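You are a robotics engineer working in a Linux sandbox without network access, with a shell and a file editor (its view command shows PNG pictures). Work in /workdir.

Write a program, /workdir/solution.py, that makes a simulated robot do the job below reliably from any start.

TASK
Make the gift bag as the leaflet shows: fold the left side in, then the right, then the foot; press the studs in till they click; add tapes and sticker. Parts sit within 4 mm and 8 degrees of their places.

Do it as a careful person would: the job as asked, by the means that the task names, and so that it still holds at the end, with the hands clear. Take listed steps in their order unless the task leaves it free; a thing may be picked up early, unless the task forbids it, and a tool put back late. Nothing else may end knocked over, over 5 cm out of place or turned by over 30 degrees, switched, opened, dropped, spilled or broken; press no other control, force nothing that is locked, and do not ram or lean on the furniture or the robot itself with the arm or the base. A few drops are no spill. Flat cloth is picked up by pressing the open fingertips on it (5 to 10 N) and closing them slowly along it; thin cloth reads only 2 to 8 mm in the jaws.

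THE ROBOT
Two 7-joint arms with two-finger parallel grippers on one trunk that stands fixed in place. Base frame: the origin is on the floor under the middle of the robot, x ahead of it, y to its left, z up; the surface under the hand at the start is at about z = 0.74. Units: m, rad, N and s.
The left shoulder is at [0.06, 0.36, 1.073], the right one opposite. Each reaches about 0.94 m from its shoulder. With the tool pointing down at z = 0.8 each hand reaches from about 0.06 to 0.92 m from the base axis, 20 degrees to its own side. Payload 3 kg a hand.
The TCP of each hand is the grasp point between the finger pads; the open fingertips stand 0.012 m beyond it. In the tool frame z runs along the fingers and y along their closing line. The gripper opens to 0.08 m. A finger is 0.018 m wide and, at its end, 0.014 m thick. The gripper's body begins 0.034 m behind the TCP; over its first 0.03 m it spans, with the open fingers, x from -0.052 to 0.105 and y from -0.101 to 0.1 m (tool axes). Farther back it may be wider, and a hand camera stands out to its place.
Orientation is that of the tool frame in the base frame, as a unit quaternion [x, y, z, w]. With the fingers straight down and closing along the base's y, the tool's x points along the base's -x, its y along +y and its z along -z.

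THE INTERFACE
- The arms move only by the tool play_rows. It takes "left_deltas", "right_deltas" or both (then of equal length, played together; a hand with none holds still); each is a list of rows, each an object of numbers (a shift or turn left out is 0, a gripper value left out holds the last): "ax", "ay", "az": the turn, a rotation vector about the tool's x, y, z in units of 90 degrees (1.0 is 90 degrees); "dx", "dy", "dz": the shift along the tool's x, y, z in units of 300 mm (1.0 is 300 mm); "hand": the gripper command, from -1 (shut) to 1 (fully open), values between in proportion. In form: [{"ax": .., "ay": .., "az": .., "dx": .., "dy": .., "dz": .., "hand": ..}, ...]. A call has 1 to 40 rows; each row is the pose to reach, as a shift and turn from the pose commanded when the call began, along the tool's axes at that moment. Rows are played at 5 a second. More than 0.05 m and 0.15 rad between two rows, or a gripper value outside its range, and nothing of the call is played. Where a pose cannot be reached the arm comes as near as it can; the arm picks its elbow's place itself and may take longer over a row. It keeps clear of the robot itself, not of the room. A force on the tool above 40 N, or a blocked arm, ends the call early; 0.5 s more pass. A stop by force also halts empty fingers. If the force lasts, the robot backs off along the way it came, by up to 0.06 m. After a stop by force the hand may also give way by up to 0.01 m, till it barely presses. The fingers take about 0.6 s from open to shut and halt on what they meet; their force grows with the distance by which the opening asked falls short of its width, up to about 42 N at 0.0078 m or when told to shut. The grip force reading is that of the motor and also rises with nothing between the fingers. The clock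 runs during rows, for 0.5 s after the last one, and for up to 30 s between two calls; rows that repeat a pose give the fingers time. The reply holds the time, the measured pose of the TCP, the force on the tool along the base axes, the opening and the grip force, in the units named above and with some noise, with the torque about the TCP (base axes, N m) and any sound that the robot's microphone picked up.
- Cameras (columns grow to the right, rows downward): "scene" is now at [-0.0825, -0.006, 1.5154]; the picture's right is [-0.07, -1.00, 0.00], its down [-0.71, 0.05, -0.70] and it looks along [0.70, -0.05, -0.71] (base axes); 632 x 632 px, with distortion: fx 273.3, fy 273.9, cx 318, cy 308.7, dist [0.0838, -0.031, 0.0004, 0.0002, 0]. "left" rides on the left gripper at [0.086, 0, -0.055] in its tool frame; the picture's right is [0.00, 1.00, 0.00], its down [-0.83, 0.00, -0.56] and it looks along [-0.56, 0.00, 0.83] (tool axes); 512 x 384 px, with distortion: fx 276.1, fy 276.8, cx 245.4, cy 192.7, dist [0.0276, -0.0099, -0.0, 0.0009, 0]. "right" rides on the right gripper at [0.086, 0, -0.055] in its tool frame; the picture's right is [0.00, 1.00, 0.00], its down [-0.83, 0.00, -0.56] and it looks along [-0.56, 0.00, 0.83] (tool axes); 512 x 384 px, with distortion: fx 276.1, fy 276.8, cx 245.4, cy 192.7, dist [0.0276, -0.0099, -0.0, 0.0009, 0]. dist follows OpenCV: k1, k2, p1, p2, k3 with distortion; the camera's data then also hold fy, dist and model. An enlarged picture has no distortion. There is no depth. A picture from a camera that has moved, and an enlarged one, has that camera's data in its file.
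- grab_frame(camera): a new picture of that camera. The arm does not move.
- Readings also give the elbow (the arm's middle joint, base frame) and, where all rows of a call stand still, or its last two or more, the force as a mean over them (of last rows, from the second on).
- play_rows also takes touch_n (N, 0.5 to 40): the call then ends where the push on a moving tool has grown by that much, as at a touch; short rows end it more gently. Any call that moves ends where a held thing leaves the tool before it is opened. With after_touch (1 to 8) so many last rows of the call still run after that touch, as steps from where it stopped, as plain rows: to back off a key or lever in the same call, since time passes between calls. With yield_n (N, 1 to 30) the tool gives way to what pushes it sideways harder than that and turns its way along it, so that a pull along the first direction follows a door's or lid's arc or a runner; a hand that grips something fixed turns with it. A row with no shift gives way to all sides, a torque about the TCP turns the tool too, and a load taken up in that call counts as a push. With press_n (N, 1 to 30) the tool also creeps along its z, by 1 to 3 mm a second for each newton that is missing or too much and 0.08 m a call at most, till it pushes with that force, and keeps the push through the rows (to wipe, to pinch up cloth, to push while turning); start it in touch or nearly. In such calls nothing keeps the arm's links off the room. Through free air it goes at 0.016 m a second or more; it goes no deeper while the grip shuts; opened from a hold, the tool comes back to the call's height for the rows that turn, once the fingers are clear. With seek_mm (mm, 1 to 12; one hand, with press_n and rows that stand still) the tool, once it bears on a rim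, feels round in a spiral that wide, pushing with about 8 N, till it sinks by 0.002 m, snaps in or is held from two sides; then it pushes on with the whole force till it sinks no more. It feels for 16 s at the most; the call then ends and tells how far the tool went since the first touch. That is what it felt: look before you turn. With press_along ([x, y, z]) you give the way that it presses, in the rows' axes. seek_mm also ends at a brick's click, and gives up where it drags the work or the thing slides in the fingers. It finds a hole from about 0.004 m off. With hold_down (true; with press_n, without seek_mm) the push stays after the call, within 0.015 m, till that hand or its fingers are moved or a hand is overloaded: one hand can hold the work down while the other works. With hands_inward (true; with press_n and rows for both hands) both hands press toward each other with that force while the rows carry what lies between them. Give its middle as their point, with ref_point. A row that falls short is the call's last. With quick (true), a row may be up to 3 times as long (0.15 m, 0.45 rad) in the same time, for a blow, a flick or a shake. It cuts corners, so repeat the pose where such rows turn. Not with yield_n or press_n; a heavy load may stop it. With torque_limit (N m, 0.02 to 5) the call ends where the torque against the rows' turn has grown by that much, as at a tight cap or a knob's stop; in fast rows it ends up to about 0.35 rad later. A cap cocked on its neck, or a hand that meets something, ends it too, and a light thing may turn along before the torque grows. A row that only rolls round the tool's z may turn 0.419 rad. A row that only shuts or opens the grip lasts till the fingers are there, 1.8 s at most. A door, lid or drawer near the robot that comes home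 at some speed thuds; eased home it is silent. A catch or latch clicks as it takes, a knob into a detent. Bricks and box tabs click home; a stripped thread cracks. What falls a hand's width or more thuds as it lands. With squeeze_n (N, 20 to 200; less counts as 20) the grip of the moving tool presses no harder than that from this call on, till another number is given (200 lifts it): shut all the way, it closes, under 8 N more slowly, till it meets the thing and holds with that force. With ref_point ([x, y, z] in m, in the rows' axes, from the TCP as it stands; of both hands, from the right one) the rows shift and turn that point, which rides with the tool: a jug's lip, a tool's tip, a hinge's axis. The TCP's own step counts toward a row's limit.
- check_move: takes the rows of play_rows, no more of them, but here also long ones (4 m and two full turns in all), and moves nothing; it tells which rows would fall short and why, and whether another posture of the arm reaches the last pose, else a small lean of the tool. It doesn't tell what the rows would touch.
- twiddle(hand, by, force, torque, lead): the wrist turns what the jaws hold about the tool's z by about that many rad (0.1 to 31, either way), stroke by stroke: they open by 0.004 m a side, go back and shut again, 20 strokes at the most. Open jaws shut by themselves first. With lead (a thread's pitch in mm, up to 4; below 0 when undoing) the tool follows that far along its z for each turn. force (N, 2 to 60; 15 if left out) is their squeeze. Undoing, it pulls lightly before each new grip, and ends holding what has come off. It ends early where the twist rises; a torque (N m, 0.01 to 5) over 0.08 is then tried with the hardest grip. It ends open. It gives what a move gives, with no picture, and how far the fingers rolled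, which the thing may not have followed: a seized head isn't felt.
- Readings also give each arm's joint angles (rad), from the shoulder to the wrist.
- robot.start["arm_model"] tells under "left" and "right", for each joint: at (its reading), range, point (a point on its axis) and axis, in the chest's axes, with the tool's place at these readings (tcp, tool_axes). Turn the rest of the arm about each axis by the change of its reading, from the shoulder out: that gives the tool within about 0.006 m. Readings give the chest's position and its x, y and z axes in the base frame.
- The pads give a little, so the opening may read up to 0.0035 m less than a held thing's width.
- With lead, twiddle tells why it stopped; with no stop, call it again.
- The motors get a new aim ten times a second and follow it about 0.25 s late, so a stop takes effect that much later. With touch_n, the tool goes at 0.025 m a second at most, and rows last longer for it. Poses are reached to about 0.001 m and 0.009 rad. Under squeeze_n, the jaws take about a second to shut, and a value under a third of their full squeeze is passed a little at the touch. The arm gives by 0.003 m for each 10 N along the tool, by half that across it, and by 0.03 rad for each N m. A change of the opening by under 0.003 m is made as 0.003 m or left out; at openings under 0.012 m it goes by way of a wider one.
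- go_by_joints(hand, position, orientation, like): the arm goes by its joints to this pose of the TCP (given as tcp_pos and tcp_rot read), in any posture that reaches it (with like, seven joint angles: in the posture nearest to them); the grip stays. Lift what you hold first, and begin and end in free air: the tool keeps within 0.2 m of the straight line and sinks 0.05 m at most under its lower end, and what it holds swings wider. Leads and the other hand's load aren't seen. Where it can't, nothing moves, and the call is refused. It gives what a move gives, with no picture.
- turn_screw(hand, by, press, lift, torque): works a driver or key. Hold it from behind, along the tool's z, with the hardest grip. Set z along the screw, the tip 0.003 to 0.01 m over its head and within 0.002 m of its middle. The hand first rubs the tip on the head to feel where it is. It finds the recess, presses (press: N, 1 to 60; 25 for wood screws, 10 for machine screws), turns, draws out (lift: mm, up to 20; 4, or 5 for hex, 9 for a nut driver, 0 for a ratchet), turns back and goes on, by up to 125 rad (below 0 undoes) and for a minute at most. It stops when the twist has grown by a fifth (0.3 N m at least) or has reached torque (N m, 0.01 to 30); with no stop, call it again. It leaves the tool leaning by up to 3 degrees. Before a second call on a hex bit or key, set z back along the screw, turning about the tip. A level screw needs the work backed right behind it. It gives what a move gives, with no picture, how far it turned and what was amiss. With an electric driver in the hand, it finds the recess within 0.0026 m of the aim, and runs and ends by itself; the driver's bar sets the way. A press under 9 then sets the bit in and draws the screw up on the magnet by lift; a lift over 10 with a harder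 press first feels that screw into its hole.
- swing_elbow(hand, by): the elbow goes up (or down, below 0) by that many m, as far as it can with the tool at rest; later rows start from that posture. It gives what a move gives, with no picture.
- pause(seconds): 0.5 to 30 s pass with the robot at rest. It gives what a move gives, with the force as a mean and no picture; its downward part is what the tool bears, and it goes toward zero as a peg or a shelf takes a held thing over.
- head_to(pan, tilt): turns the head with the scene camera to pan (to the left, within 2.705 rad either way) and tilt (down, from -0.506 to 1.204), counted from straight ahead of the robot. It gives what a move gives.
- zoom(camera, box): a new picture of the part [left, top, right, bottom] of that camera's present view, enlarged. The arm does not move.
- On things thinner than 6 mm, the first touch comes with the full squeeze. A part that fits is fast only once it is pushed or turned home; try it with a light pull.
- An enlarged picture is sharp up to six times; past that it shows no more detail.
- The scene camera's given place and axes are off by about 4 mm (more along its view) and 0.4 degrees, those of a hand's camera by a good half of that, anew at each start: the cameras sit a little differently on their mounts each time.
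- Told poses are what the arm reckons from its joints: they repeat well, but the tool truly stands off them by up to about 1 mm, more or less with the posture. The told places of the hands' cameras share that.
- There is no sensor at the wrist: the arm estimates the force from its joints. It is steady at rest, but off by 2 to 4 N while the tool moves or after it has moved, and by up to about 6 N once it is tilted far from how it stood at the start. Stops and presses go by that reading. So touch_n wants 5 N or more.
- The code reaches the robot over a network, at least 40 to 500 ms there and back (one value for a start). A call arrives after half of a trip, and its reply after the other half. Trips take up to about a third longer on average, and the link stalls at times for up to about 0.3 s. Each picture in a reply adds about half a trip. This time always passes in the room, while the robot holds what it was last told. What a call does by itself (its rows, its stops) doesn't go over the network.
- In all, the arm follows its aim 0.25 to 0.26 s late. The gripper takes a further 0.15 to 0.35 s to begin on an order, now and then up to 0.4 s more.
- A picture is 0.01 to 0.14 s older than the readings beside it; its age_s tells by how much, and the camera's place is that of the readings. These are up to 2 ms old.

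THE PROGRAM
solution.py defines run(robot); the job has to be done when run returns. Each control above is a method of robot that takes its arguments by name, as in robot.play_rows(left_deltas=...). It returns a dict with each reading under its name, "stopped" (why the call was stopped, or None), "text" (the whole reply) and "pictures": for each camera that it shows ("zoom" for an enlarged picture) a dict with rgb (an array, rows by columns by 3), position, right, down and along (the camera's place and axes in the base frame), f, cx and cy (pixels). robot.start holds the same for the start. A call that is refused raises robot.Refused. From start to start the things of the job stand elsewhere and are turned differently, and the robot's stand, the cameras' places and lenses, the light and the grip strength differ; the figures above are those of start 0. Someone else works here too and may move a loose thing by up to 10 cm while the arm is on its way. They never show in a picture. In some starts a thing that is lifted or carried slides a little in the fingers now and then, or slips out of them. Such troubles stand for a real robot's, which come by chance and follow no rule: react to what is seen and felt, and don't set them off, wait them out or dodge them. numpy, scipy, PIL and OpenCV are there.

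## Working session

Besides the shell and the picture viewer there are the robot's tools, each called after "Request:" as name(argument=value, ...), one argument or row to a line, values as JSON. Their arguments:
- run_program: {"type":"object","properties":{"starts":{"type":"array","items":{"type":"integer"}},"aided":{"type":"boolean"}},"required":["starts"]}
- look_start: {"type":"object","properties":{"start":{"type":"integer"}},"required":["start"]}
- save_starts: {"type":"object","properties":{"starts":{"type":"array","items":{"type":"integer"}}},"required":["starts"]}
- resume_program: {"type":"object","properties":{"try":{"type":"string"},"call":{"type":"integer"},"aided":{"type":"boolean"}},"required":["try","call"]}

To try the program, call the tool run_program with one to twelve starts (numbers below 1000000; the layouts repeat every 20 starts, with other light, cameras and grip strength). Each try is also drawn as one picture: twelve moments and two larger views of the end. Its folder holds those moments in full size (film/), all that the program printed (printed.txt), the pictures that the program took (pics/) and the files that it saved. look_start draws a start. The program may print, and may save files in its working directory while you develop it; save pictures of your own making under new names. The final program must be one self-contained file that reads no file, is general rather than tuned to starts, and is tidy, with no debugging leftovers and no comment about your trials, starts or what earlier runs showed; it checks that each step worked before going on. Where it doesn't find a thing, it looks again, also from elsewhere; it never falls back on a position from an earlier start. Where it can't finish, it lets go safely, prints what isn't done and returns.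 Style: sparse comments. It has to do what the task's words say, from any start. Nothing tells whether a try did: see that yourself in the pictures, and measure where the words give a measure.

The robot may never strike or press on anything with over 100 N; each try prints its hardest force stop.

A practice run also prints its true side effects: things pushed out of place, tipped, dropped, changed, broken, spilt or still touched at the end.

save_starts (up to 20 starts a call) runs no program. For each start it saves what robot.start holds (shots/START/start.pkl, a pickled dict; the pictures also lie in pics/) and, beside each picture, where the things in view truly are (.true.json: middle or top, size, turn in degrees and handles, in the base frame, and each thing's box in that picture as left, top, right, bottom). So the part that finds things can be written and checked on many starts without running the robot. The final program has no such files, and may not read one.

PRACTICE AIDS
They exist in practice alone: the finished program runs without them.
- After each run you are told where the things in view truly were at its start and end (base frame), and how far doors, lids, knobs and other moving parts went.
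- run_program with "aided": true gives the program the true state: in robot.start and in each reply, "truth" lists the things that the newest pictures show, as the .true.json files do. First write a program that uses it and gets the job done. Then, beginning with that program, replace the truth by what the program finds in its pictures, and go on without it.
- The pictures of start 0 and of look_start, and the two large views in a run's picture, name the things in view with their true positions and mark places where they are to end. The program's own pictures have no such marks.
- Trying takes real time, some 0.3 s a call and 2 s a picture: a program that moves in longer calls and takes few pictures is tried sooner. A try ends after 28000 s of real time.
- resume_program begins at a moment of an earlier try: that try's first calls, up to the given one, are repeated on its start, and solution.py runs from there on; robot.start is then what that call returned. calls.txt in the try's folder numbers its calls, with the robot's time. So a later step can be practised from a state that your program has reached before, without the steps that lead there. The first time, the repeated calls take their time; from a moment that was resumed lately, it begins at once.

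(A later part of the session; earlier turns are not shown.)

Request:
run_program(
  starts=[195,191,196,197,198,175,176,177,172,173,130,142],
  aided=true,
)

```text
start 195: the program ran to its end; ended at 893 s after 483 calls; force stops 0; side effects: press stud does not stay where it was left; press stud does not stay where it was left; picture: runs/133_start195/film.png
truly, at the start (base frame, m): printed sheet middle [0.393, 0.078, 0.74], turned -95.0 degrees; white tape strip middle [0.325, -0.299, 0.785], turned -56.0 degrees; white tape strip middle [0.375, -0.265, 0.785], turned -56.0 degrees; purple sticker middle [0.427, -0.227, 0.786], turned -56.0 degrees; gold press stud middle [0.391, 0.353, 0.747], turned 132.0 degrees; gold press stud middle [0.444, 0.123, 0.748], turned -94.0 degrees; gold press stud middle [0.525, 0.309, 0.747], turned -136.0 degrees; leaflet middle [0.651, 0.035, 0.873], turned -86.0 degrees; stud holder middle [0.418, 0.29, 0.748], turned -90.0 degrees; printed sheet right flap middle [0.385, -0.046, 0.756], turned to 19.5 degrees (shut 180.0, open 0.0); tape strip holder middle [0.39, -0.279, 0.762], turned -56.0 degrees; printed sheet left flap middle [0.404, 0.201, 0.756], turned to 19.5 degrees (shut 180.0, open 0.0)
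truly, at the end (base frame, m): printed sheet middle [0.394, 0.018, 0.74], turned -95.0 degrees; white tape strip middle [0.325, -0.299, 0.785], turned -56.0 degrees; white tape strip middle [0.375, -0.265, 0.785], turned -56.0 degrees; purple sticker middle [0.427, -0.227, 0.786], turned -56.0 degrees; gold press stud middle [0.305, 0.025, 0.749], turned -133.0 degrees; tape strip holder middle [0.39, -0.279, 0.762], turned -56.0 degrees; stud holder middle [0.418, 0.29, 0.748], turned -90.0 degrees
truly, parts that move: printed sheet right flap turns from 180 (shut) to 0 (open) degrees: 19.5 at the start, 19.5 to 180.3 on the way, 179.7 at the end; printed sheet left flap turns from 180 (shut) to 0 (open) degrees: 19.5 at the start, 19.1 to 180.3 on the way, 179.6 at the end; printed sheet foot flap turns from 180 (shut) to 0 (open) degrees: 32 at the start, 32 to 180.3 on the way, 179.6 at the end
setting stud 1: stopped in row 13 (left hand): the held thing left the tool; the commanded pose is now the measured one
setting stud 2: stopped in row 19 (left hand): the held thing left the tool; the commanded pose is now the measured one
setting stud 2: no loose stud is to be seen
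setting stud 2: no loose stud is to be seen
setting stud 2: no loose stud is to be seen
setting stud 2: no loose stud is to be seen
setting stud 2: no loose stud is to be seen
Not done: setting stud 2; setting stud 3; laying the first tape; smoothing the first tape; laying the second tape; smoothing the second tape; laying the sticker; smoothing the sticker; leaving the bag on the table

start 191: the program ran to its end; ended at 615 s after 455 calls; force stops 0; side effects: none; picture: runs/133_start191/film.png
truly, at the start (base frame, m): printed sheet middle [0.466, -0.095, 0.74], turned -102.0 degrees; white tape strip middle [0.346, -0.388, 0.785], turned -84.0 degrees; white tape strip middle [0.405, -0.382, 0.785], turned -84.0 degrees; purple sticker middle [0.47, -0.373, 0.786], turned -84.0 degrees; gold press stud middle [0.594, 0.294, 0.747], turned 116.0 degrees; gold press stud middle [0.583, 0.213, 0.747], turned 18.0 degrees; gold press stud middle [0.345, 0.103, 0.747], turned 116.0 degrees; printed sheet right flap middle [0.442, -0.217, 0.756], turned to 19.5 degrees (shut 180.0, open 0.0); printed sheet foot flap middle [0.341, -0.069, 0.751], turned to 32.0 degrees (shut 180.0, open 0.0); tape strip holder middle [0.412, -0.401, 0.762], turned -84.0 degrees; stud holder middle [0.468, 0.24, 0.748], turned -90.0 degrees; leaflet middle [0.72, 0.022, 0.873], turned -90.0 degrees; printed sheet left flap middle [0.492, 0.025, 0.756], turned to 19.5 degrees (shut 180.0, open 0.0)
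truly, at the end (base frame, m): printed sheet middle [0.498, -0.019, 0.74], turned -89.0 degrees; white tape strip middle [0.578, -0.018, 0.744], turned -89.0 degrees; white tape strip middle [0.462, -0.019, 0.744], turned -89.0 degrees; purple sticker middle [0.519, -0.018, 0.744], turned -89.0 degrees; gold press stud middle [0.41, -0.076, 0.749], turned 118.0 degrees; gold press stud middle [0.408, 0.034, 0.749], turned 19.0 degrees; gold press stud middle [0.409, -0.021, 0.749], turned 117.0 degrees; tape strip holder middle [0.412, -0.401, 0.762], turned -84.0 degrees; stud holder middle [0.468, 0.24, 0.748], turned -90.0 degrees
truly, parts that move: printed sheet right flap turns from 180 (shut) to 0 (open) degrees: 19.5 at the start, 17.9 to 180.3 on the way, 179.7 at the end; printed sheet foot flap turns from 180 (shut) to 0 (open) degrees: 32 at the start, 32 to 180.3 on the way, 179.6 at the end; printed sheet left flap turns from 180 (shut) to 0 (open) degrees: 19.5 at the start, 19.4 to 180.3 on the way, 179.6 at the end
The gift bag is made.

start 196: the program ran to its end; ended at 657 s after 474 calls; force stops 0; side effects: none; picture: runs/133_start196/film.png
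truly, at the start (base frame, m): printed sheet middle [0.394, -0.025, 0.74], turned -93.0 degrees; white tape strip middle [0.33, -0.246, 0.785], turned -89.0 degrees; white tape strip middle [0.39, -0.245, 0.785], turned -89.0 degrees; purple sticker middle [0.455, -0.241, 0.786], turned -89.0 degrees; gold press stud middle [0.524, 0.236, 0.747], turned -28.0 degrees; gold press stud middle [0.555, -0.029, 0.747], turned -130.0 degrees; gold press stud middle [0.388, -0.008, 0.748], turned 22.0 degrees; leaflet middle [0.683, -0.014, 0.873], turned -91.0 degrees; tape strip holder middle [0.395, -0.265, 0.762], turned -89.0 degrees; printed sheet right flap middle [0.39, -0.149, 0.756], turned to 19.7 degrees (shut 180.0, open 0.0); stud holder middle [0.418, 0.24, 0.748], turned -90.0 degrees; printed sheet left flap middle [0.401, 0.098, 0.756], turned to 19.7 degrees (shut 180.0, open 0.0)
truly, at the end (base frame, m): printed sheet middle [0.406, 0.04, 0.74], turned -89.0 degrees; white tape strip middle [0.486, 0.043, 0.744], turned -89.0 degrees; white tape strip middle [0.371, 0.04, 0.744], turned -89.0 degrees; purple sticker middle [0.427, 0.041, 0.744], turned -90.0 degrees; gold press stud middle [0.316, 0.094, 0.749], turned -28.0 degrees; gold press stud middle [0.317, 0.039, 0.749], turned -129.0 degrees; gold press stud middle [0.318, -0.016, 0.749], turned 28.0 degrees; tape strip holder middle [0.395, -0.265, 0.762], turned -89.0 degrees; stud holder middle [0.418, 0.24, 0.748], turned -90.0 degrees
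truly, parts that move: printed sheet right flap turns from 180 (shut) to 0 (open) degrees: 19.7 at the start, 19.6 to 180.3 on the way, 179.7 at the end; printed sheet left flap turns from 180 (shut) to 0 (open) degrees: 19.7 at the start, 19.7 to 180.3 on the way, 179.6 at the end; printed sheet foot flap turns from 180 (shut) to 0 (open) degrees: 32 at the start, 32 to 180.3 on the way, 179.6 at the end
The gift bag is made.

start 197: the program ran to its end; ended at 814 s after 539 calls; force stops 0; side effects: none; picture: runs/133_start197/film.png
truly, at the start (base frame, m): printed sheet middle [0.399, -0.142, 0.74], turned 76.0 degrees; white tape strip middle [0.467, -0.402, 0.785], turned -104.0 degrees; white tape strip middle [0.525, -0.416, 0.785], turned -104.0 degrees; purple sticker middle [0.589, -0.43, 0.786], turned -104.0 degrees; gold press stud middle [0.512, 0.173, 0.747], turned -85.0 degrees; gold press stud middle [0.363, 0.269, 0.747], turned 2.0 degrees; leaflet middle [0.665, -0.028, 0.873], turned -88.0 degrees; stud holder middle [0.418, 0.19, 0.748], turned -90.0 degrees; printed sheet right flap middle [0.427, -0.021, 0.756], turned to 19.5 degrees (shut 180.0, open 0.0); printed sheet foot flap middle [0.524, -0.172, 0.751], turned to 32.0 degrees (shut 180.0, open 0.0); printed sheet left flap middle [0.369, -0.262, 0.756], turned to 19.5 degrees (shut 180.0, open 0.0); tape strip holder middle [0.525, -0.437, 0.762], turned -104.0 degrees
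truly, at the end (base frame, m): printed sheet middle [0.384, -0.059, 0.74], turned -91.0 degrees; white tape strip middle [0.351, -0.057, 0.744], turned -91.0 degrees; white tape strip middle [0.467, -0.059, 0.744], turned -91.0 degrees; purple sticker middle [0.409, -0.058, 0.744], turned -91.0 degrees; gold press stud middle [0.294, -0.113, 0.749], turned -87.0 degrees; gold press stud middle [0.295, -0.058, 0.749], turned 168.0 degrees; gold press stud middle [0.296, -0.003, 0.749], turned 2.0 degrees; tape strip holder middle [0.525, -0.437, 0.762], turned -104.0 degrees; box lid middle [0.58, 0.82, 0.897], turned -90.0 degrees
truly, parts that move: printed sheet right flap turns from 180 (shut) to 0 (open) degrees: 19.5 at the start, 18.7 to 180.3 on the way, 179.7 at the end; printed sheet foot flap turns from 180 (shut) to 0 (open) degrees: 32 at the start, 32 to 180.3 on the way, 179.6 at the end; printed sheet left flap turns from 180 (shut) to 0 (open) degrees: 19.5 at the start, 18.2 to 180.3 on the way, 179.6 at the end
setting stud 1: the stud has gone
The gift bag is made.

start 198: the program ran to its end; ended at 709 s after 470 calls; force stops 0; side effects: none; picture: runs/133_start198/film.png
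truly, at the start (base frame, m): printed sheet middle [0.508, 0.006, 0.74], turned -90.0 degrees; white tape strip middle [0.466, -0.296, 0.785], turned -93.0 degrees; white tape strip middle [0.526, -0.299, 0.785], turned -93.0 degrees; purple sticker middle [0.591, -0.3, 0.786], turned -93.0 degrees; gold press stud middle [0.319, 0.224, 0.747], turned -115.0 degrees; gold press stud middle [0.528, 0.303, 0.747], turned 76.0 degrees; gold press stud middle [0.547, 0.071, 0.748], turned -109.0 degrees; printed sheet right flap middle [0.509, -0.118, 0.756], turned to 19.7 degrees (shut 180.0, open 0.0); tape strip holder middle [0.53, -0.319, 0.762], turned -93.0 degrees; stud holder middle [0.468, 0.24, 0.748], turned -90.0 degrees; printed sheet left flap middle [0.509, 0.129, 0.756], turned to 19.7 degrees (shut 180.0, open 0.0); printed sheet foot flap middle [0.38, 0.006, 0.751], turned to 32.0 degrees (shut 180.0, open 0.0); leaflet middle [0.736, -0.034, 0.873], turned -88.0 degrees
truly, at the end (base frame, m): printed sheet middle [0.493, 0.058, 0.74], turned -84.0 degrees; white tape strip middle [0.573, 0.067, 0.744], turned -83.0 degrees; white tape strip middle [0.459, 0.055, 0.744], turned -84.0 degrees; purple sticker middle [0.517, 0.061, 0.744], turned -84.0 degrees; gold press stud middle [0.405, 0.048, 0.749], turned -109.0 degrees; gold press stud middle [0.399, 0.103, 0.749], turned 81.0 degrees; gold press stud middle [0.41, -0.006, 0.749], turned -27.0 degrees; tape strip holder middle [0.53, -0.319, 0.762], turned -93.0 degrees; stud holder middle [0.468, 0.24, 0.748], turned -90.0 degrees
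truly, parts that move: printed sheet right flap turns from 180 (shut) to 0 (open) degrees: 19.7 at the start, 19.7 to 180.3 on the way, 179.7 at the end; printed sheet left flap turns from 180 (shut) to 0 (open) degrees: 19.7 at the start, 18.8 to 180.3 on the way, 179.6 at the end; printed sheet foot flap turns from 180 (shut) to 0 (open) degrees: 32 at the start, 32 to 180.3 on the way, 179.6 at the end
The gift bag is made.

start 175: the program ran to its end; ended at 735 s after 485 calls; force stops 0; side effects: none; picture: runs/133_start175/film.png
truly, at the start (base frame, m): printed sheet middle [0.393, 0.078, 0.74], turned -95.0 degrees; white tape strip middle [0.325, -0.299, 0.785], turned -56.0 degrees; white tape strip middle [0.375, -0.265, 0.785], turned -56.0 degrees; purple sticker middle [0.427, -0.227, 0.786], turned -56.0 degrees; gold press stud middle [0.391, 0.353, 0.747], turned 132.0 degrees; gold press stud middle [0.444, 0.123, 0.748], turned -94.0 degrees; gold press stud middle [0.525, 0.309, 0.747], turned -136.0 degrees; leaflet middle [0.651, 0.035, 0.873], turned -86.0 degrees; printed sheet right flap middle [0.385, -0.046, 0.756], turned to 19.5 degrees (shut 180.0, open 0.0); stud holder middle [0.418, 0.29, 0.748], turned -90.0 degrees; printed sheet left flap middle [0.404, 0.201, 0.756], turned to 19.5 degrees (shut 180.0, open 0.0); printed sheet foot flap middle [0.266, 0.088, 0.751], turned to 32.0 degrees (shut 180.0, open 0.0); tape strip holder middle [0.39, -0.279, 0.762], turned -56.0 degrees
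truly, at the end (base frame, m): printed sheet middle [0.413, 0.022, 0.74], turned -91.0 degrees; white tape strip middle [0.492, 0.021, 0.744], turned -90.0 degrees; white tape strip middle [0.378, 0.023, 0.744], turned -92.0 degrees; purple sticker middle [0.436, 0.021, 0.744], turned -91.0 degrees; gold press stud middle [0.324, 0.024, 0.749], turned 131.0 degrees; gold press stud middle [0.323, -0.031, 0.749], turned -98.0 degrees; gold press stud middle [0.325, 0.079, 0.749], turned -132.0 degrees; tape strip holder middle [0.39, -0.279, 0.762], turned -56.0 degrees; stud holder middle [0.418, 0.29, 0.748], turned -90.0 degrees
truly, parts that move: printed sheet right flap turns from 180 (shut) to 0 (open) degrees: 19.5 at the start, 19.5 to 180.3 on the way, 179.7 at the end; printed sheet left flap turns from 180 (shut) to 0 (open) degrees: 19.5 at the start, 18.7 to 180.3 on the way, 179.6 at the end; printed sheet foot flap turns from 180 (shut) to 0 (open) degrees: 32 at the start, 32 to 180.3 on the way, 179.6 at the end
laying the second tape: a pose is out of reach
The gift bag is made.

start 176: the program ran to its end; ended at 852 s after 474 calls; force stops 0; side effects: none; picture: runs/133_start176/film.png
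truly, at the start (base frame, m): printed sheet middle [0.394, -0.025, 0.74], turned -93.0 degrees; white tape strip middle [0.33, -0.246, 0.785], turned -89.0 degrees; white tape strip middle [0.39, -0.245, 0.785], turned -89.0 degrees; purple sticker middle [0.455, -0.241, 0.786], turned -89.0 degrees; gold press stud middle [0.524, 0.236, 0.747], turned -28.0 degrees; gold press stud middle [0.555, -0.029, 0.747], turned -130.0 degrees; leaflet middle [0.683, -0.014, 0.873], turned -91.0 degrees; stud holder middle [0.418, 0.24, 0.748], turned -90.0 degrees; tape strip holder middle [0.395, -0.265, 0.762], turned -89.0 degrees; printed sheet left flap middle [0.401, 0.098, 0.756], turned to 19.7 degrees (shut 180.0, open 0.0); printed sheet right flap middle [0.39, -0.149, 0.756], turned to 19.7 degrees (shut 180.0, open 0.0)
truly, at the end (base frame, m): printed sheet middle [0.411, 0.047, 0.74], turned -92.0 degrees; white tape strip middle [0.491, 0.045, 0.744], turned -92.0 degrees; white tape strip middle [0.374, 0.049, 0.744], turned -91.0 degrees; purple sticker middle [0.433, 0.048, 0.744], turned -92.0 degrees; gold press stud middle [0.323, 0.105, 0.749], turned -29.0 degrees; gold press stud middle [0.322, 0.05, 0.749], turned -132.0 degrees; gold press stud middle [0.32, -0.005, 0.749], turned 21.0 degrees; tape strip holder middle [0.395, -0.265, 0.762], turned -89.0 degrees; stud holder middle [0.418, 0.24, 0.748], turned -90.0 degrees
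truly, parts that move: printed sheet left flap turns from 180 (shut) to 0 (open) degrees: 19.7 at the start, 19.7 to 180.3 on the way, 179.6 at the end; printed sheet right flap turns from 180 (shut) to 0 (open) degrees: 19.7 at the start, 19.6 to 180.3 on the way, 179.7 at the end; printed sheet foot flap turns from 180 (shut) to 0 (open) degrees: 32 at the start, 32 to 180.3 on the way, 179.6 at the end
The gift bag is made.

start 177: the program ran to its end; ended at 806 s after 457 calls; force stops 0; side effects: none; picture: runs/133_start177/film.png
truly, at the start (base frame, m): printed sheet middle [0.399, -0.142, 0.74], turned 76.0 degrees; white tape strip middle [0.467, -0.402, 0.785], turned -104.0 degrees; white tape strip middle [0.525, -0.416, 0.785], turned -104.0 degrees; purple sticker middle [0.589, -0.43, 0.786], turned -104.0 degrees; gold press stud middle [0.363, 0.269, 0.747], turned 2.0 degrees; tape strip holder middle [0.525, -0.437, 0.762], turned -104.0 degrees; printed sheet foot flap middle [0.524, -0.172, 0.751], turned to 32.0 degrees (shut 180.0, open 0.0); printed sheet left flap middle [0.369, -0.262, 0.756], turned to 19.5 degrees (shut 180.0, open 0.0); leaflet middle [0.665, -0.028, 0.873], turned -88.0 degrees; stud holder middle [0.418, 0.19, 0.748], turned -90.0 degrees; printed sheet right flap middle [0.427, -0.021, 0.756], turned to 19.5 degrees (shut 180.0, open 0.0)
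truly, at the end (base frame, m): printed sheet middle [0.366, -0.057, 0.74], turned -89.0 degrees; white tape strip middle [0.467, -0.402, 0.785], turned -104.0 degrees; white tape strip middle [0.525, -0.416, 0.785], turned -104.0 degrees; purple sticker middle [0.589, -0.43, 0.786], turned -104.0 degrees; gold press stud middle [0.277, -0.059, 0.749], turned -82.0 degrees; gold press stud middle [0.276, -0.004, 0.749], turned 168.0 degrees; tape strip holder middle [0.525, -0.437, 0.762], turned -104.0 degrees; box lid middle [0.58, 0.82, 0.897], turned -90.0 degrees
truly, parts that move: printed sheet foot flap turns from 180 (shut) to 0 (open) degrees: 32 at the start, 32 to 180.3 on the way, 179.6 at the end; printed sheet left flap turns from 180 (shut) to 0 (open) degrees: 19.5 at the start, 18.1 to 180.3 on the way, 179.6 at the end; printed sheet right flap turns from 180 (shut) to 0 (open) degrees: 19.5 at the start, 18.7 to 180.3 on the way, 179.7 at the end
setting stud 3: a hand doesn't get to its place
setting stud 3: the stud has gone
setting stud 3: no loose stud is to be seen
setting stud 3: no loose stud is to be seen
setting stud 3: no loose stud is to be seen
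setting stud 3: no loose stud is to be seen
Not done: setting stud 3; laying the first tape; smoothing the first tape; laying the second tape; smoothing the second tape; laying the sticker; smoothing the sticker; leaving the bag on the table

start 172: the program ran to its end; ended at 667 s after 477 calls; force stops 0; side effects: none; picture: runs/133_start172/film.png
truly, at the start (base frame, m): printed sheet middle [0.516, -0.017, 0.74], turned -78.0 degrees; white tape strip middle [0.399, -0.411, 0.785], turned -58.0 degrees; white tape strip middle [0.449, -0.379, 0.785], turned -58.0 degrees; purple sticker middle [0.503, -0.343, 0.786], turned -58.0 degrees; gold press stud middle [0.422, 0.158, 0.747], turned -130.0 degrees; gold press stud middle [0.583, -0.006, 0.748], turned 18.0 degrees; gold press stud middle [0.47, 0.283, 0.747], turned -74.0 degrees; stud holder middle [0.518, 0.24, 0.748], turned -90.0 degrees; printed sheet right flap middle [0.543, -0.138, 0.756], turned to 19.7 degrees (shut 180.0, open 0.0); tape strip holder middle [0.464, -0.394, 0.762], turned -58.0 degrees; printed sheet left flap middle [0.492, 0.104, 0.756], turned to 19.7 degrees (shut 180.0, open 0.0); leaflet middle [0.783, 0.004, 0.873], turned -89.0 degrees; printed sheet foot flap middle [0.391, -0.044, 0.751], turned to 32.0 degrees (shut 180.0, open 0.0)
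truly, at the end (base frame, m): printed sheet middle [0.526, -0.004, 0.74], turned -89.0 degrees; white tape strip middle [0.493, -0.004, 0.744], turned -89.0 degrees; white tape strip middle [0.608, -0.002, 0.744], turned -89.0 degrees; purple sticker middle [0.55, -0.003, 0.744], turned -89.0 degrees; gold press stud middle [0.437, -0.005, 0.749], turned -129.0 degrees; gold press stud middle [0.438, -0.06, 0.749], turned 20.0 degrees; gold press stud middle [0.437, 0.05, 0.749], turned -139.0 degrees; tape strip holder middle [0.464, -0.394, 0.762], turned -58.0 degrees; stud holder middle [0.518, 0.24, 0.748], turned -90.0 degrees
truly, parts that move: printed sheet right flap turns from 180 (shut) to 0 (open) degrees: 19.7 at the start, 19.7 to 180.3 on the way, 179.7 at the end; printed sheet left flap turns from 180 (shut) to 0 (open) degrees: 19.7 at the start, 19.1 to 180.3 on the way, 179.6 at the end; printed sheet foot flap turns from 180 (shut) to 0 (open) degrees: 32 at the start, 32 to 180.3 on the way, 179.6 at the end
The gift bag is made.

start 173: the program ran to its end; ended at 548 s after 404 calls; force stops 0; side effects: none; picture: runs/133_start173/film.png
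truly, at the start (base frame, m): printed sheet middle [0.429, -0.097, 0.74], turned -98.0 degrees; white tape strip middle [0.426, -0.386, 0.785], turned -126.0 degrees; white tape strip middle [0.475, -0.422, 0.785], turned -126.0 degrees; purple sticker middle [0.529, -0.458, 0.786], turned -126.0 degrees; gold press stud middle [0.445, 0.17, 0.747], turned -78.0 degrees; gold press stud middle [0.594, -0.089, 0.747], turned 46.0 degrees; gold press stud middle [0.588, -0.131, 0.747], turned 168.0 degrees; tape strip holder middle [0.467, -0.441, 0.762], turned -126.0 degrees; printed sheet right flap middle [0.414, -0.22, 0.756], turned to 19.5 degrees (shut 180.0, open 0.0); leaflet middle [0.73, -0.129, 0.873], turned -91.0 degrees; stud holder middle [0.452, 0.202, 0.748], turned -126.0 degrees; printed sheet left flap middle [0.448, 0.025, 0.756], turned to 19.5 degrees (shut 180.0, open 0.0); printed sheet foot flap middle [0.303, -0.08, 0.751], turned to 32.0 degrees (shut 180.0, open 0.0)
truly, at the end (base frame, m): printed sheet middle [0.431, -0.025, 0.74], turned -100.0 degrees; white tape strip middle [0.395, -0.02, 0.744], turned -100.0 degrees; white tape strip middle [0.509, -0.038, 0.744], turned -100.0 degrees; purple sticker middle [0.453, -0.03, 0.744], turned -100.0 degrees; gold press stud middle [0.343, -0.01, 0.749], turned -140.0 degrees; gold press stud middle [0.353, 0.044, 0.749], turned 36.0 degrees; gold press stud middle [0.334, -0.064, 0.749], turned 159.0 degrees; tape strip holder middle [0.467, -0.441, 0.762], turned -126.0 degrees; stud holder middle [0.452, 0.202, 0.748], turned -126.0 degrees
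truly, parts that move: printed sheet right flap turns from 180 (shut) to 0 (open) degrees: 19.5 at the start, 19.5 to 180.3 on the way, 179.7 at the end; printed sheet left flap turns from 180 (shut) to 0 (open) degrees: 19.5 at the start, 19.5 to 180.3 on the way, 179.6 at the end; printed sheet foot flap turns from 180 (shut) to 0 (open) degrees: 32 at the start, 32 to 180.3 on the way, 179.6 at the end
The gift bag is made.

start 130: the program ran to its end; ended at 677 s after 431 calls; force stops 0; side effects: none; picture: runs/133_start130/film.png
truly, at the start (base frame, m): printed sheet middle [0.393, 0.0, 0.74], turned -97.0 degrees; white tape strip middle [0.37, -0.305, 0.785], turned -98.0 degrees; white tape strip middle [0.43, -0.313, 0.785], turned -98.0 degrees; purple sticker middle [0.494, -0.32, 0.786], turned -98.0 degrees; gold press stud middle [0.249, 0.082, 0.747], turned -14.0 degrees; gold press stud middle [0.483, 0.331, 0.747], turned 76.0 degrees; gold press stud middle [0.387, 0.356, 0.747], turned -164.0 degrees; printed sheet left flap middle [0.409, 0.123, 0.756], turned to 19.7 degrees (shut 180.0, open 0.0); stud holder middle [0.418, 0.29, 0.748], turned -90.0 degrees; tape strip holder middle [0.432, -0.334, 0.762], turned -98.0 degrees; leaflet middle [0.681, 0.042, 0.873], turned -91.0 degrees; printed sheet right flap middle [0.38, -0.123, 0.756], turned to 19.7 degrees (shut 180.0, open 0.0); printed sheet foot flap middle [0.266, 0.015, 0.751], turned to 32.0 degrees (shut 180.0, open 0.0)
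truly, at the end (base frame, m): printed sheet middle [0.405, 0.052, 0.74], turned -95.0 degrees; white tape strip middle [0.484, 0.046, 0.744], turned -94.0 degrees; white tape strip middle [0.37, 0.055, 0.744], turned -93.0 degrees; purple sticker middle [0.428, 0.05, 0.744], turned -95.0 degrees; gold press stud middle [0.312, 0.005, 0.749], turned -5.0 degrees; gold press stud middle [0.321, 0.114, 0.749], turned 1.0 degrees; gold press stud middle [0.317, 0.06, 0.749], turned -169.0 degrees; tape strip holder middle [0.432, -0.334, 0.762], turned -98.0 degrees; stud holder middle [0.418, 0.29, 0.748], turned -90.0 degrees
truly, parts that move: printed sheet left flap turns from 180 (shut) to 0 (open) degrees: 19.7 at the start, 19.7 to 180.3 on the way, 179.6 at the end; printed sheet right flap turns from 180 (shut) to 0 (open) degrees: 19.7 at the start, 19.7 to 180.3 on the way, 179.7 at the end; printed sheet foot flap turns from 180 (shut) to 0 (open) degrees: 32 at the start, 32 to 180.3 on the way, 179.6 at the end
The gift bag is made.

start 142: the program ran to its end; ended at 748 s after 516 calls; force stops 0; side effects: none; picture: runs/133_start142/film.png
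truly, at the start (base frame, m): printed sheet middle [0.427, -0.11, 0.74], turned -109.0 degrees; white tape strip middle [0.34, -0.448, 0.785], turned -74.0 degrees; white tape strip middle [0.398, -0.432, 0.785], turned -74.0 degrees; purple sticker middle [0.46, -0.412, 0.786], turned -74.0 degrees; gold press stud middle [0.439, -0.093, 0.748], turned 32.0 degrees; gold press stud middle [0.521, -0.063, 0.748], turned -70.0 degrees; tape strip holder middle [0.408, -0.45, 0.762], turned -74.0 degrees; leaflet middle [0.685, -0.098, 0.873], turned -92.0 degrees; printed sheet left flap middle [0.468, 0.007, 0.756], turned to 19.5 degrees (shut 180.0, open 0.0); stud holder middle [0.418, 0.19, 0.748], turned -90.0 degrees; printed sheet right flap middle [0.388, -0.227, 0.756], turned to 19.5 degrees (shut 180.0, open 0.0)
truly, at the end (base frame, m): printed sheet middle [0.449, -0.06, 0.74], turned -88.0 degrees; white tape strip middle [0.531, -0.056, 0.744], turned -87.0 degrees; white tape strip middle [0.415, -0.06, 0.744], turned -88.0 degrees; purple sticker middle [0.474, -0.06, 0.744], turned -88.0 degrees; gold press stud middle [0.36, -0.064, 0.749], turned -59.0 degrees; gold press stud middle [0.357, -0.009, 0.749], turned -168.0 degrees; gold press stud middle [0.362, -0.119, 0.749], turned -131.0 degrees; tape strip holder middle [0.408, -0.45, 0.762], turned -74.0 degrees; box lid middle [0.58, 0.82, 0.897], turned -90.0 degrees
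truly, parts that move: printed sheet left flap turns from 180 (shut) to 0 (open) degrees: 19.5 at the start, 19.5 to 180.3 on the way, 179.6 at the end; printed sheet right flap turns from 180 (shut) to 0 (open) degrees: 19.5 at the start, 17.4 to 180.3 on the way, 179.7 at the end; printed sheet foot flap turns from 180 (shut) to 0 (open) degrees: 32 at the start, 32 to 180.3 on the way, 179.6 at the end
setting stud 2: the stud has gone
The gift bag is made.
```

```bash
cd /workdir; ls; wc -l src/*; ls -d tries/* 2>/dev/null | tail -15
```

```text
build.sh
crop.py
dev
devlib.py
ed.py
elb.py
fx.py
ins.py
lab.py
last.sh
lg.sh
mont.py
pic.py
picio.py
pics
py.sh
rel.py
resume.py
runs
shots
sm.sh
solution.py
src
st.sh
start0
t
tab.py
tab2.py
  171 src/10_math.py
  194 src/20_view.py
  210 src/30_sheet.py
  146 src/35_parts.py
  239 src/40_arm.py
  232 src/50_table.py
  191 src/55_loose.py
  122 src/60_fold.py
   98 src/70_studs.py
  187 src/80_tapes.py
   52 src/90_job.py
 1842 total
```

```bash
cd /workdir; ls runs | tail -15; for s in 177 175; do echo "== $s"; tail -40 runs/133_start$s/log.txt | cut -c1-220; done
```

```text
132_start192
132_start193
132_start195
133_start130
133_start142
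133_start172
133_start173
133_start175
133_start176
133_start177
133_start191
133_start195
133_start196
133_start197
133_start198
== 177
IN [ 0  1 11]/0 6N -> [ 0  1 10]/0 -0N
 274   410  refit S(0.366 -0.058 -89) err [-0.  -1.2  0.5] -0.2 ang [178. 179. 180.] true ['179.6', '179.7', '179.6']
 275   412 >push_home 
   ! 278 ['heard: snap'] None
 279   417  push_home True
 280   419 >attempt setting stud 3
 280   419  free_shift [10.  0.  0.] cost 0.010 room 0.014
 284   426  examine at [363.3 269.3 749.3] tilt 0 az 0 err [0.3 0.3 0.3] true tilt 0
 284   426  grasp_plan yaw 0 pitch 0 at [0.  0.  4.5] room 0.0242
 290   435  pick left w 0.0123
   ! 291 ['left hand out of reach, approached as far as the arm can: row 22 (row 22: joint 1, 2 at its end (1 is at the shoulder); short by 0.016 m and 0.0 rad)'] None
   ! 292 ['left hand out of reach, approached as far as the arm can: row 1 (row 1: joint 1, 2 at its end (1 is at the shoulder); short by 0.01 m and 0.0 rad)'] None
   ! 293 ['left hand out of reach, approached as far as the arm can: row 1 (row 1: joint 1, 2 at its end (1 is at the shoulder); short by 0.01 m and 0.0 rad)'] None
   ! 294 ['left hand out of reach, approached as far as the arm can: row 1 (row 1: joint 1, 2 at its end (1 is at the shoulder); short by 0.01 m and 0.0 rad)'] None
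 294   443 >recover 
 296   450  carry [ 0.2 -0.6  0.3]
   ! 298 [] stopped in row 8 (left hand): the force on the tool changed by as much as was asked; the commanded pose now lies on the row's line, as far along as the tool got
 300   456  set_aside [380.  260.  749.3] pitch -0
 303   461  survey S(0.367 -0.057 -88) err [1.3 0.2 0.5] 0.5 ang [180. 180. 180.] true ['', '', ''] studs [[379, 259]] fix 3
 303   461  free_shift [10.  0.  0.] cost 0.010 room 0.016
 307   469  examine at [379.  261.  749.3] tilt 0 az 0 err [-0.   0.   0.3] true tilt 0
 307   469  grasp_plan yaw 0 pitch 0 at [0.  0.  4.5] room 0.0169
 309   472 >recover 
 313   477  survey S(0.367 -0.057 -89) err [1.3 0.2 0.5] 0.5 ang [180. 180. 180.] true ['', '', ''] studs [] fix 3
 313   477  free_shift [10.  0.  0.] cost 0.010 room 0.015
 315   477  survey S(0.367 -0.057 -89) err [1.4 0.2 0.5] 0.5 ang [180. 180. 180.] true ['', '', ''] studs [] fix 3
 346   554 >recover 
 350   560  survey S(0.367 -0.057 -89) err [1.4 0.2 0.5] 0.5 ang [180. 180. 180.] true ['', '', ''] studs [] fix 3
 350   560  free_shift [10.  0.  0.] cost 0.010 room 0.015
 352   560  survey S(0.367 -0.057 -89) err [1.4 0.2 0.5] 0.5 ang [180. 180. 180.] true ['', '', ''] studs [] fix 3
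 383   636 >recover 
 388   643  survey S(0.367 -0.057 -88) err [1.4 0.1 0.5] 0.5 ang [180. 180. 180.] true ['', '', ''] studs [] fix 3
 388   643  free_shift [10.  0.  0.] cost 0.010 room 0.015
 390   643  survey S(0.367 -0.057 -89) err [1.4 0.2 0.5] 0.5 ang [180. 180. 180.] true ['', '', ''] studs [] fix 3
 420   719 >recover 
 423   724  survey S(0.367 -0.057 -89) err [1.4 0.2 0.6] 0.5 ang [180. 180. 180.] true ['', '', ''] studs [] fix 3
 423   724  free_shift [10.  0.  0.] cost 0.010 room 0.014
 425   724  survey S(0.367 -0.057 -88) err [1.4 0.2 0.6] 0.5 ang [180. 180. 180.] true ['', '', ''] studs [] fix 3
 455   799 >attempt getting clear
 455   799 >recover 
== 175
 337   495  refit S(0.406 0.016 -94) err [-0.3 -0.3  0.7] -0.2 ang [180. 179. 180.] true ['179.6', '179.7', '179.6']
 342   504  hanging x -1.5 p 1.9 skew 0.0 free 40
 350   517  landing_miss 0.7  b[0 0] [13 -1 24] -1/44 |
 355   522  landing_miss -5.5  b[-5  1] [ 7 -1 17] 0/12 |
ST 1N b[1 0] [ 7 -1 18] -1/15 | 1N b[-5  1] [ 7 -1 17] 0/12 | 11N b[-7  2] [10 -1 15] 0/7 | 10N b[-5  3] [ 0 -1  3] 0/0 | up b[-6  2] [0 0 4] 0/0 |
 363   532 >attempt smoothing the first tape
 365   535  label_error seen [  0.6 -36. ] 1.4 true [(array([ -0.2, -35.1,   4. ]), 0.0)]
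 368   548 >attempt laying the second tape
 373   556  survey S(0.409 0.022 -93) err [ 1.2 -0.4  0.8] -0.0 ang [180. 180. 180.] true ['', '', ''] studs [] fix 3
 373   556  find_strip [ 325.  -300.   785.5] -56
 373   556  free_shift [0. 0. 0.] cost 0.000 room 0.026
   ! 385 [] stopped in row 9 (right hand): the arm was blocked (arm near the robot's body); the commanded pose is now the measured one
 385   576 >recover 
 392   585  survey S(0.409 0.022 -93) err [ 1.3 -0.4  0.8] -0.0 ang [180. 180. 180.] true ['', '', ''] studs [] fix 3
 392   585  free_shift [0. 0. 0.] cost 0.000 room 0.026
 398   593  refit S(0.408 0.021 -93) err [ 0.2 -0.5  0.8] -0.1 ang [180. 180. 180.] true ['179.6', '179.7', '179.6']
 402   600  hanging x -2.6 p 2.5 skew -0.9 free 40
 409   613  landing_miss 1.1  b[0 0] [13  0 24] 0/43 |
 412   614  landing_miss -0.2  b[0 0] [12  0 24] 0/44 |
 417   618  landing_miss -5.5  b[-4  2] [ 7 -2 17] 0/9 |
ST 1N b[0 1] [ 8  0 17] 0/12 | 1N b[-4  2] [ 7 -2 17] 0/9 | 11N b[-3  4] [ 8 -1 15] 1/10 | 10N b[-1  6] [ 0 -2  5] 0/0 | up b[-2  4] [ 0 -1  5] 0/0 |
 425   629 >attempt smoothing the second tape
 427   632  label_error seen [ 0. 79.] 2.9 true [(array([-0.4, 79. ,  5. ]), 0.0)]
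 430   645 >attempt laying the sticker
 435   651  survey S(0.414 0.022 -91) err [ 0.5 -0.3  0.8] -0.4 ang [180. 180. 180.] true ['', '', ''] studs [] fix 3
 435   651  find_strip [ 427.  -228.   785.5] -52
 435   651  free_shift [0. 0. 0.] cost 0.000 room 0.027
 448   674  peel w 0.0000
 448   674  free_shift [0. 0. 0.] cost 0.000 room 0.027
 451   677  refit S(0.412 0.021 -91) err [-0.7 -0.6  0.9] -0.5 ang [180. 180. 180.] true ['179.6', '179.7', '179.6']
 455   684  hanging x 0.2 p 3.1 skew 1.0 free 35
 462   696  landing_miss 0.5  b[-1  1] [12 -1 22] 0/44 |
 467   701  landing_miss 1.0  b[1 1] [ 3 -1 15] 0/22 |
ST 0N b[1 1] [ 6 -1 16] 0/15 | 0N b[1 1] [ 3 -1 15] 0/22 | 10N b[-1  1] [ 5  0 15] -1/24 | 10N b[0 2] [ 1 -1  7] 0/11 | up b[0 1] [ 0 -1  4] 0/0 |
 475   712 >attempt smoothing the sticker
 477   714  label_error seen [ 0. 22.] 1.7 true [(array([-0.4, 22. ,  4. ]), 0.0)]
 480   727 >attempt leaving the bag on the table
 480   727  free_shift [0. 0. 0.] cost 0.000 room 0.028
 480   727 >attempt getting clear
 480   727 >recover 
```

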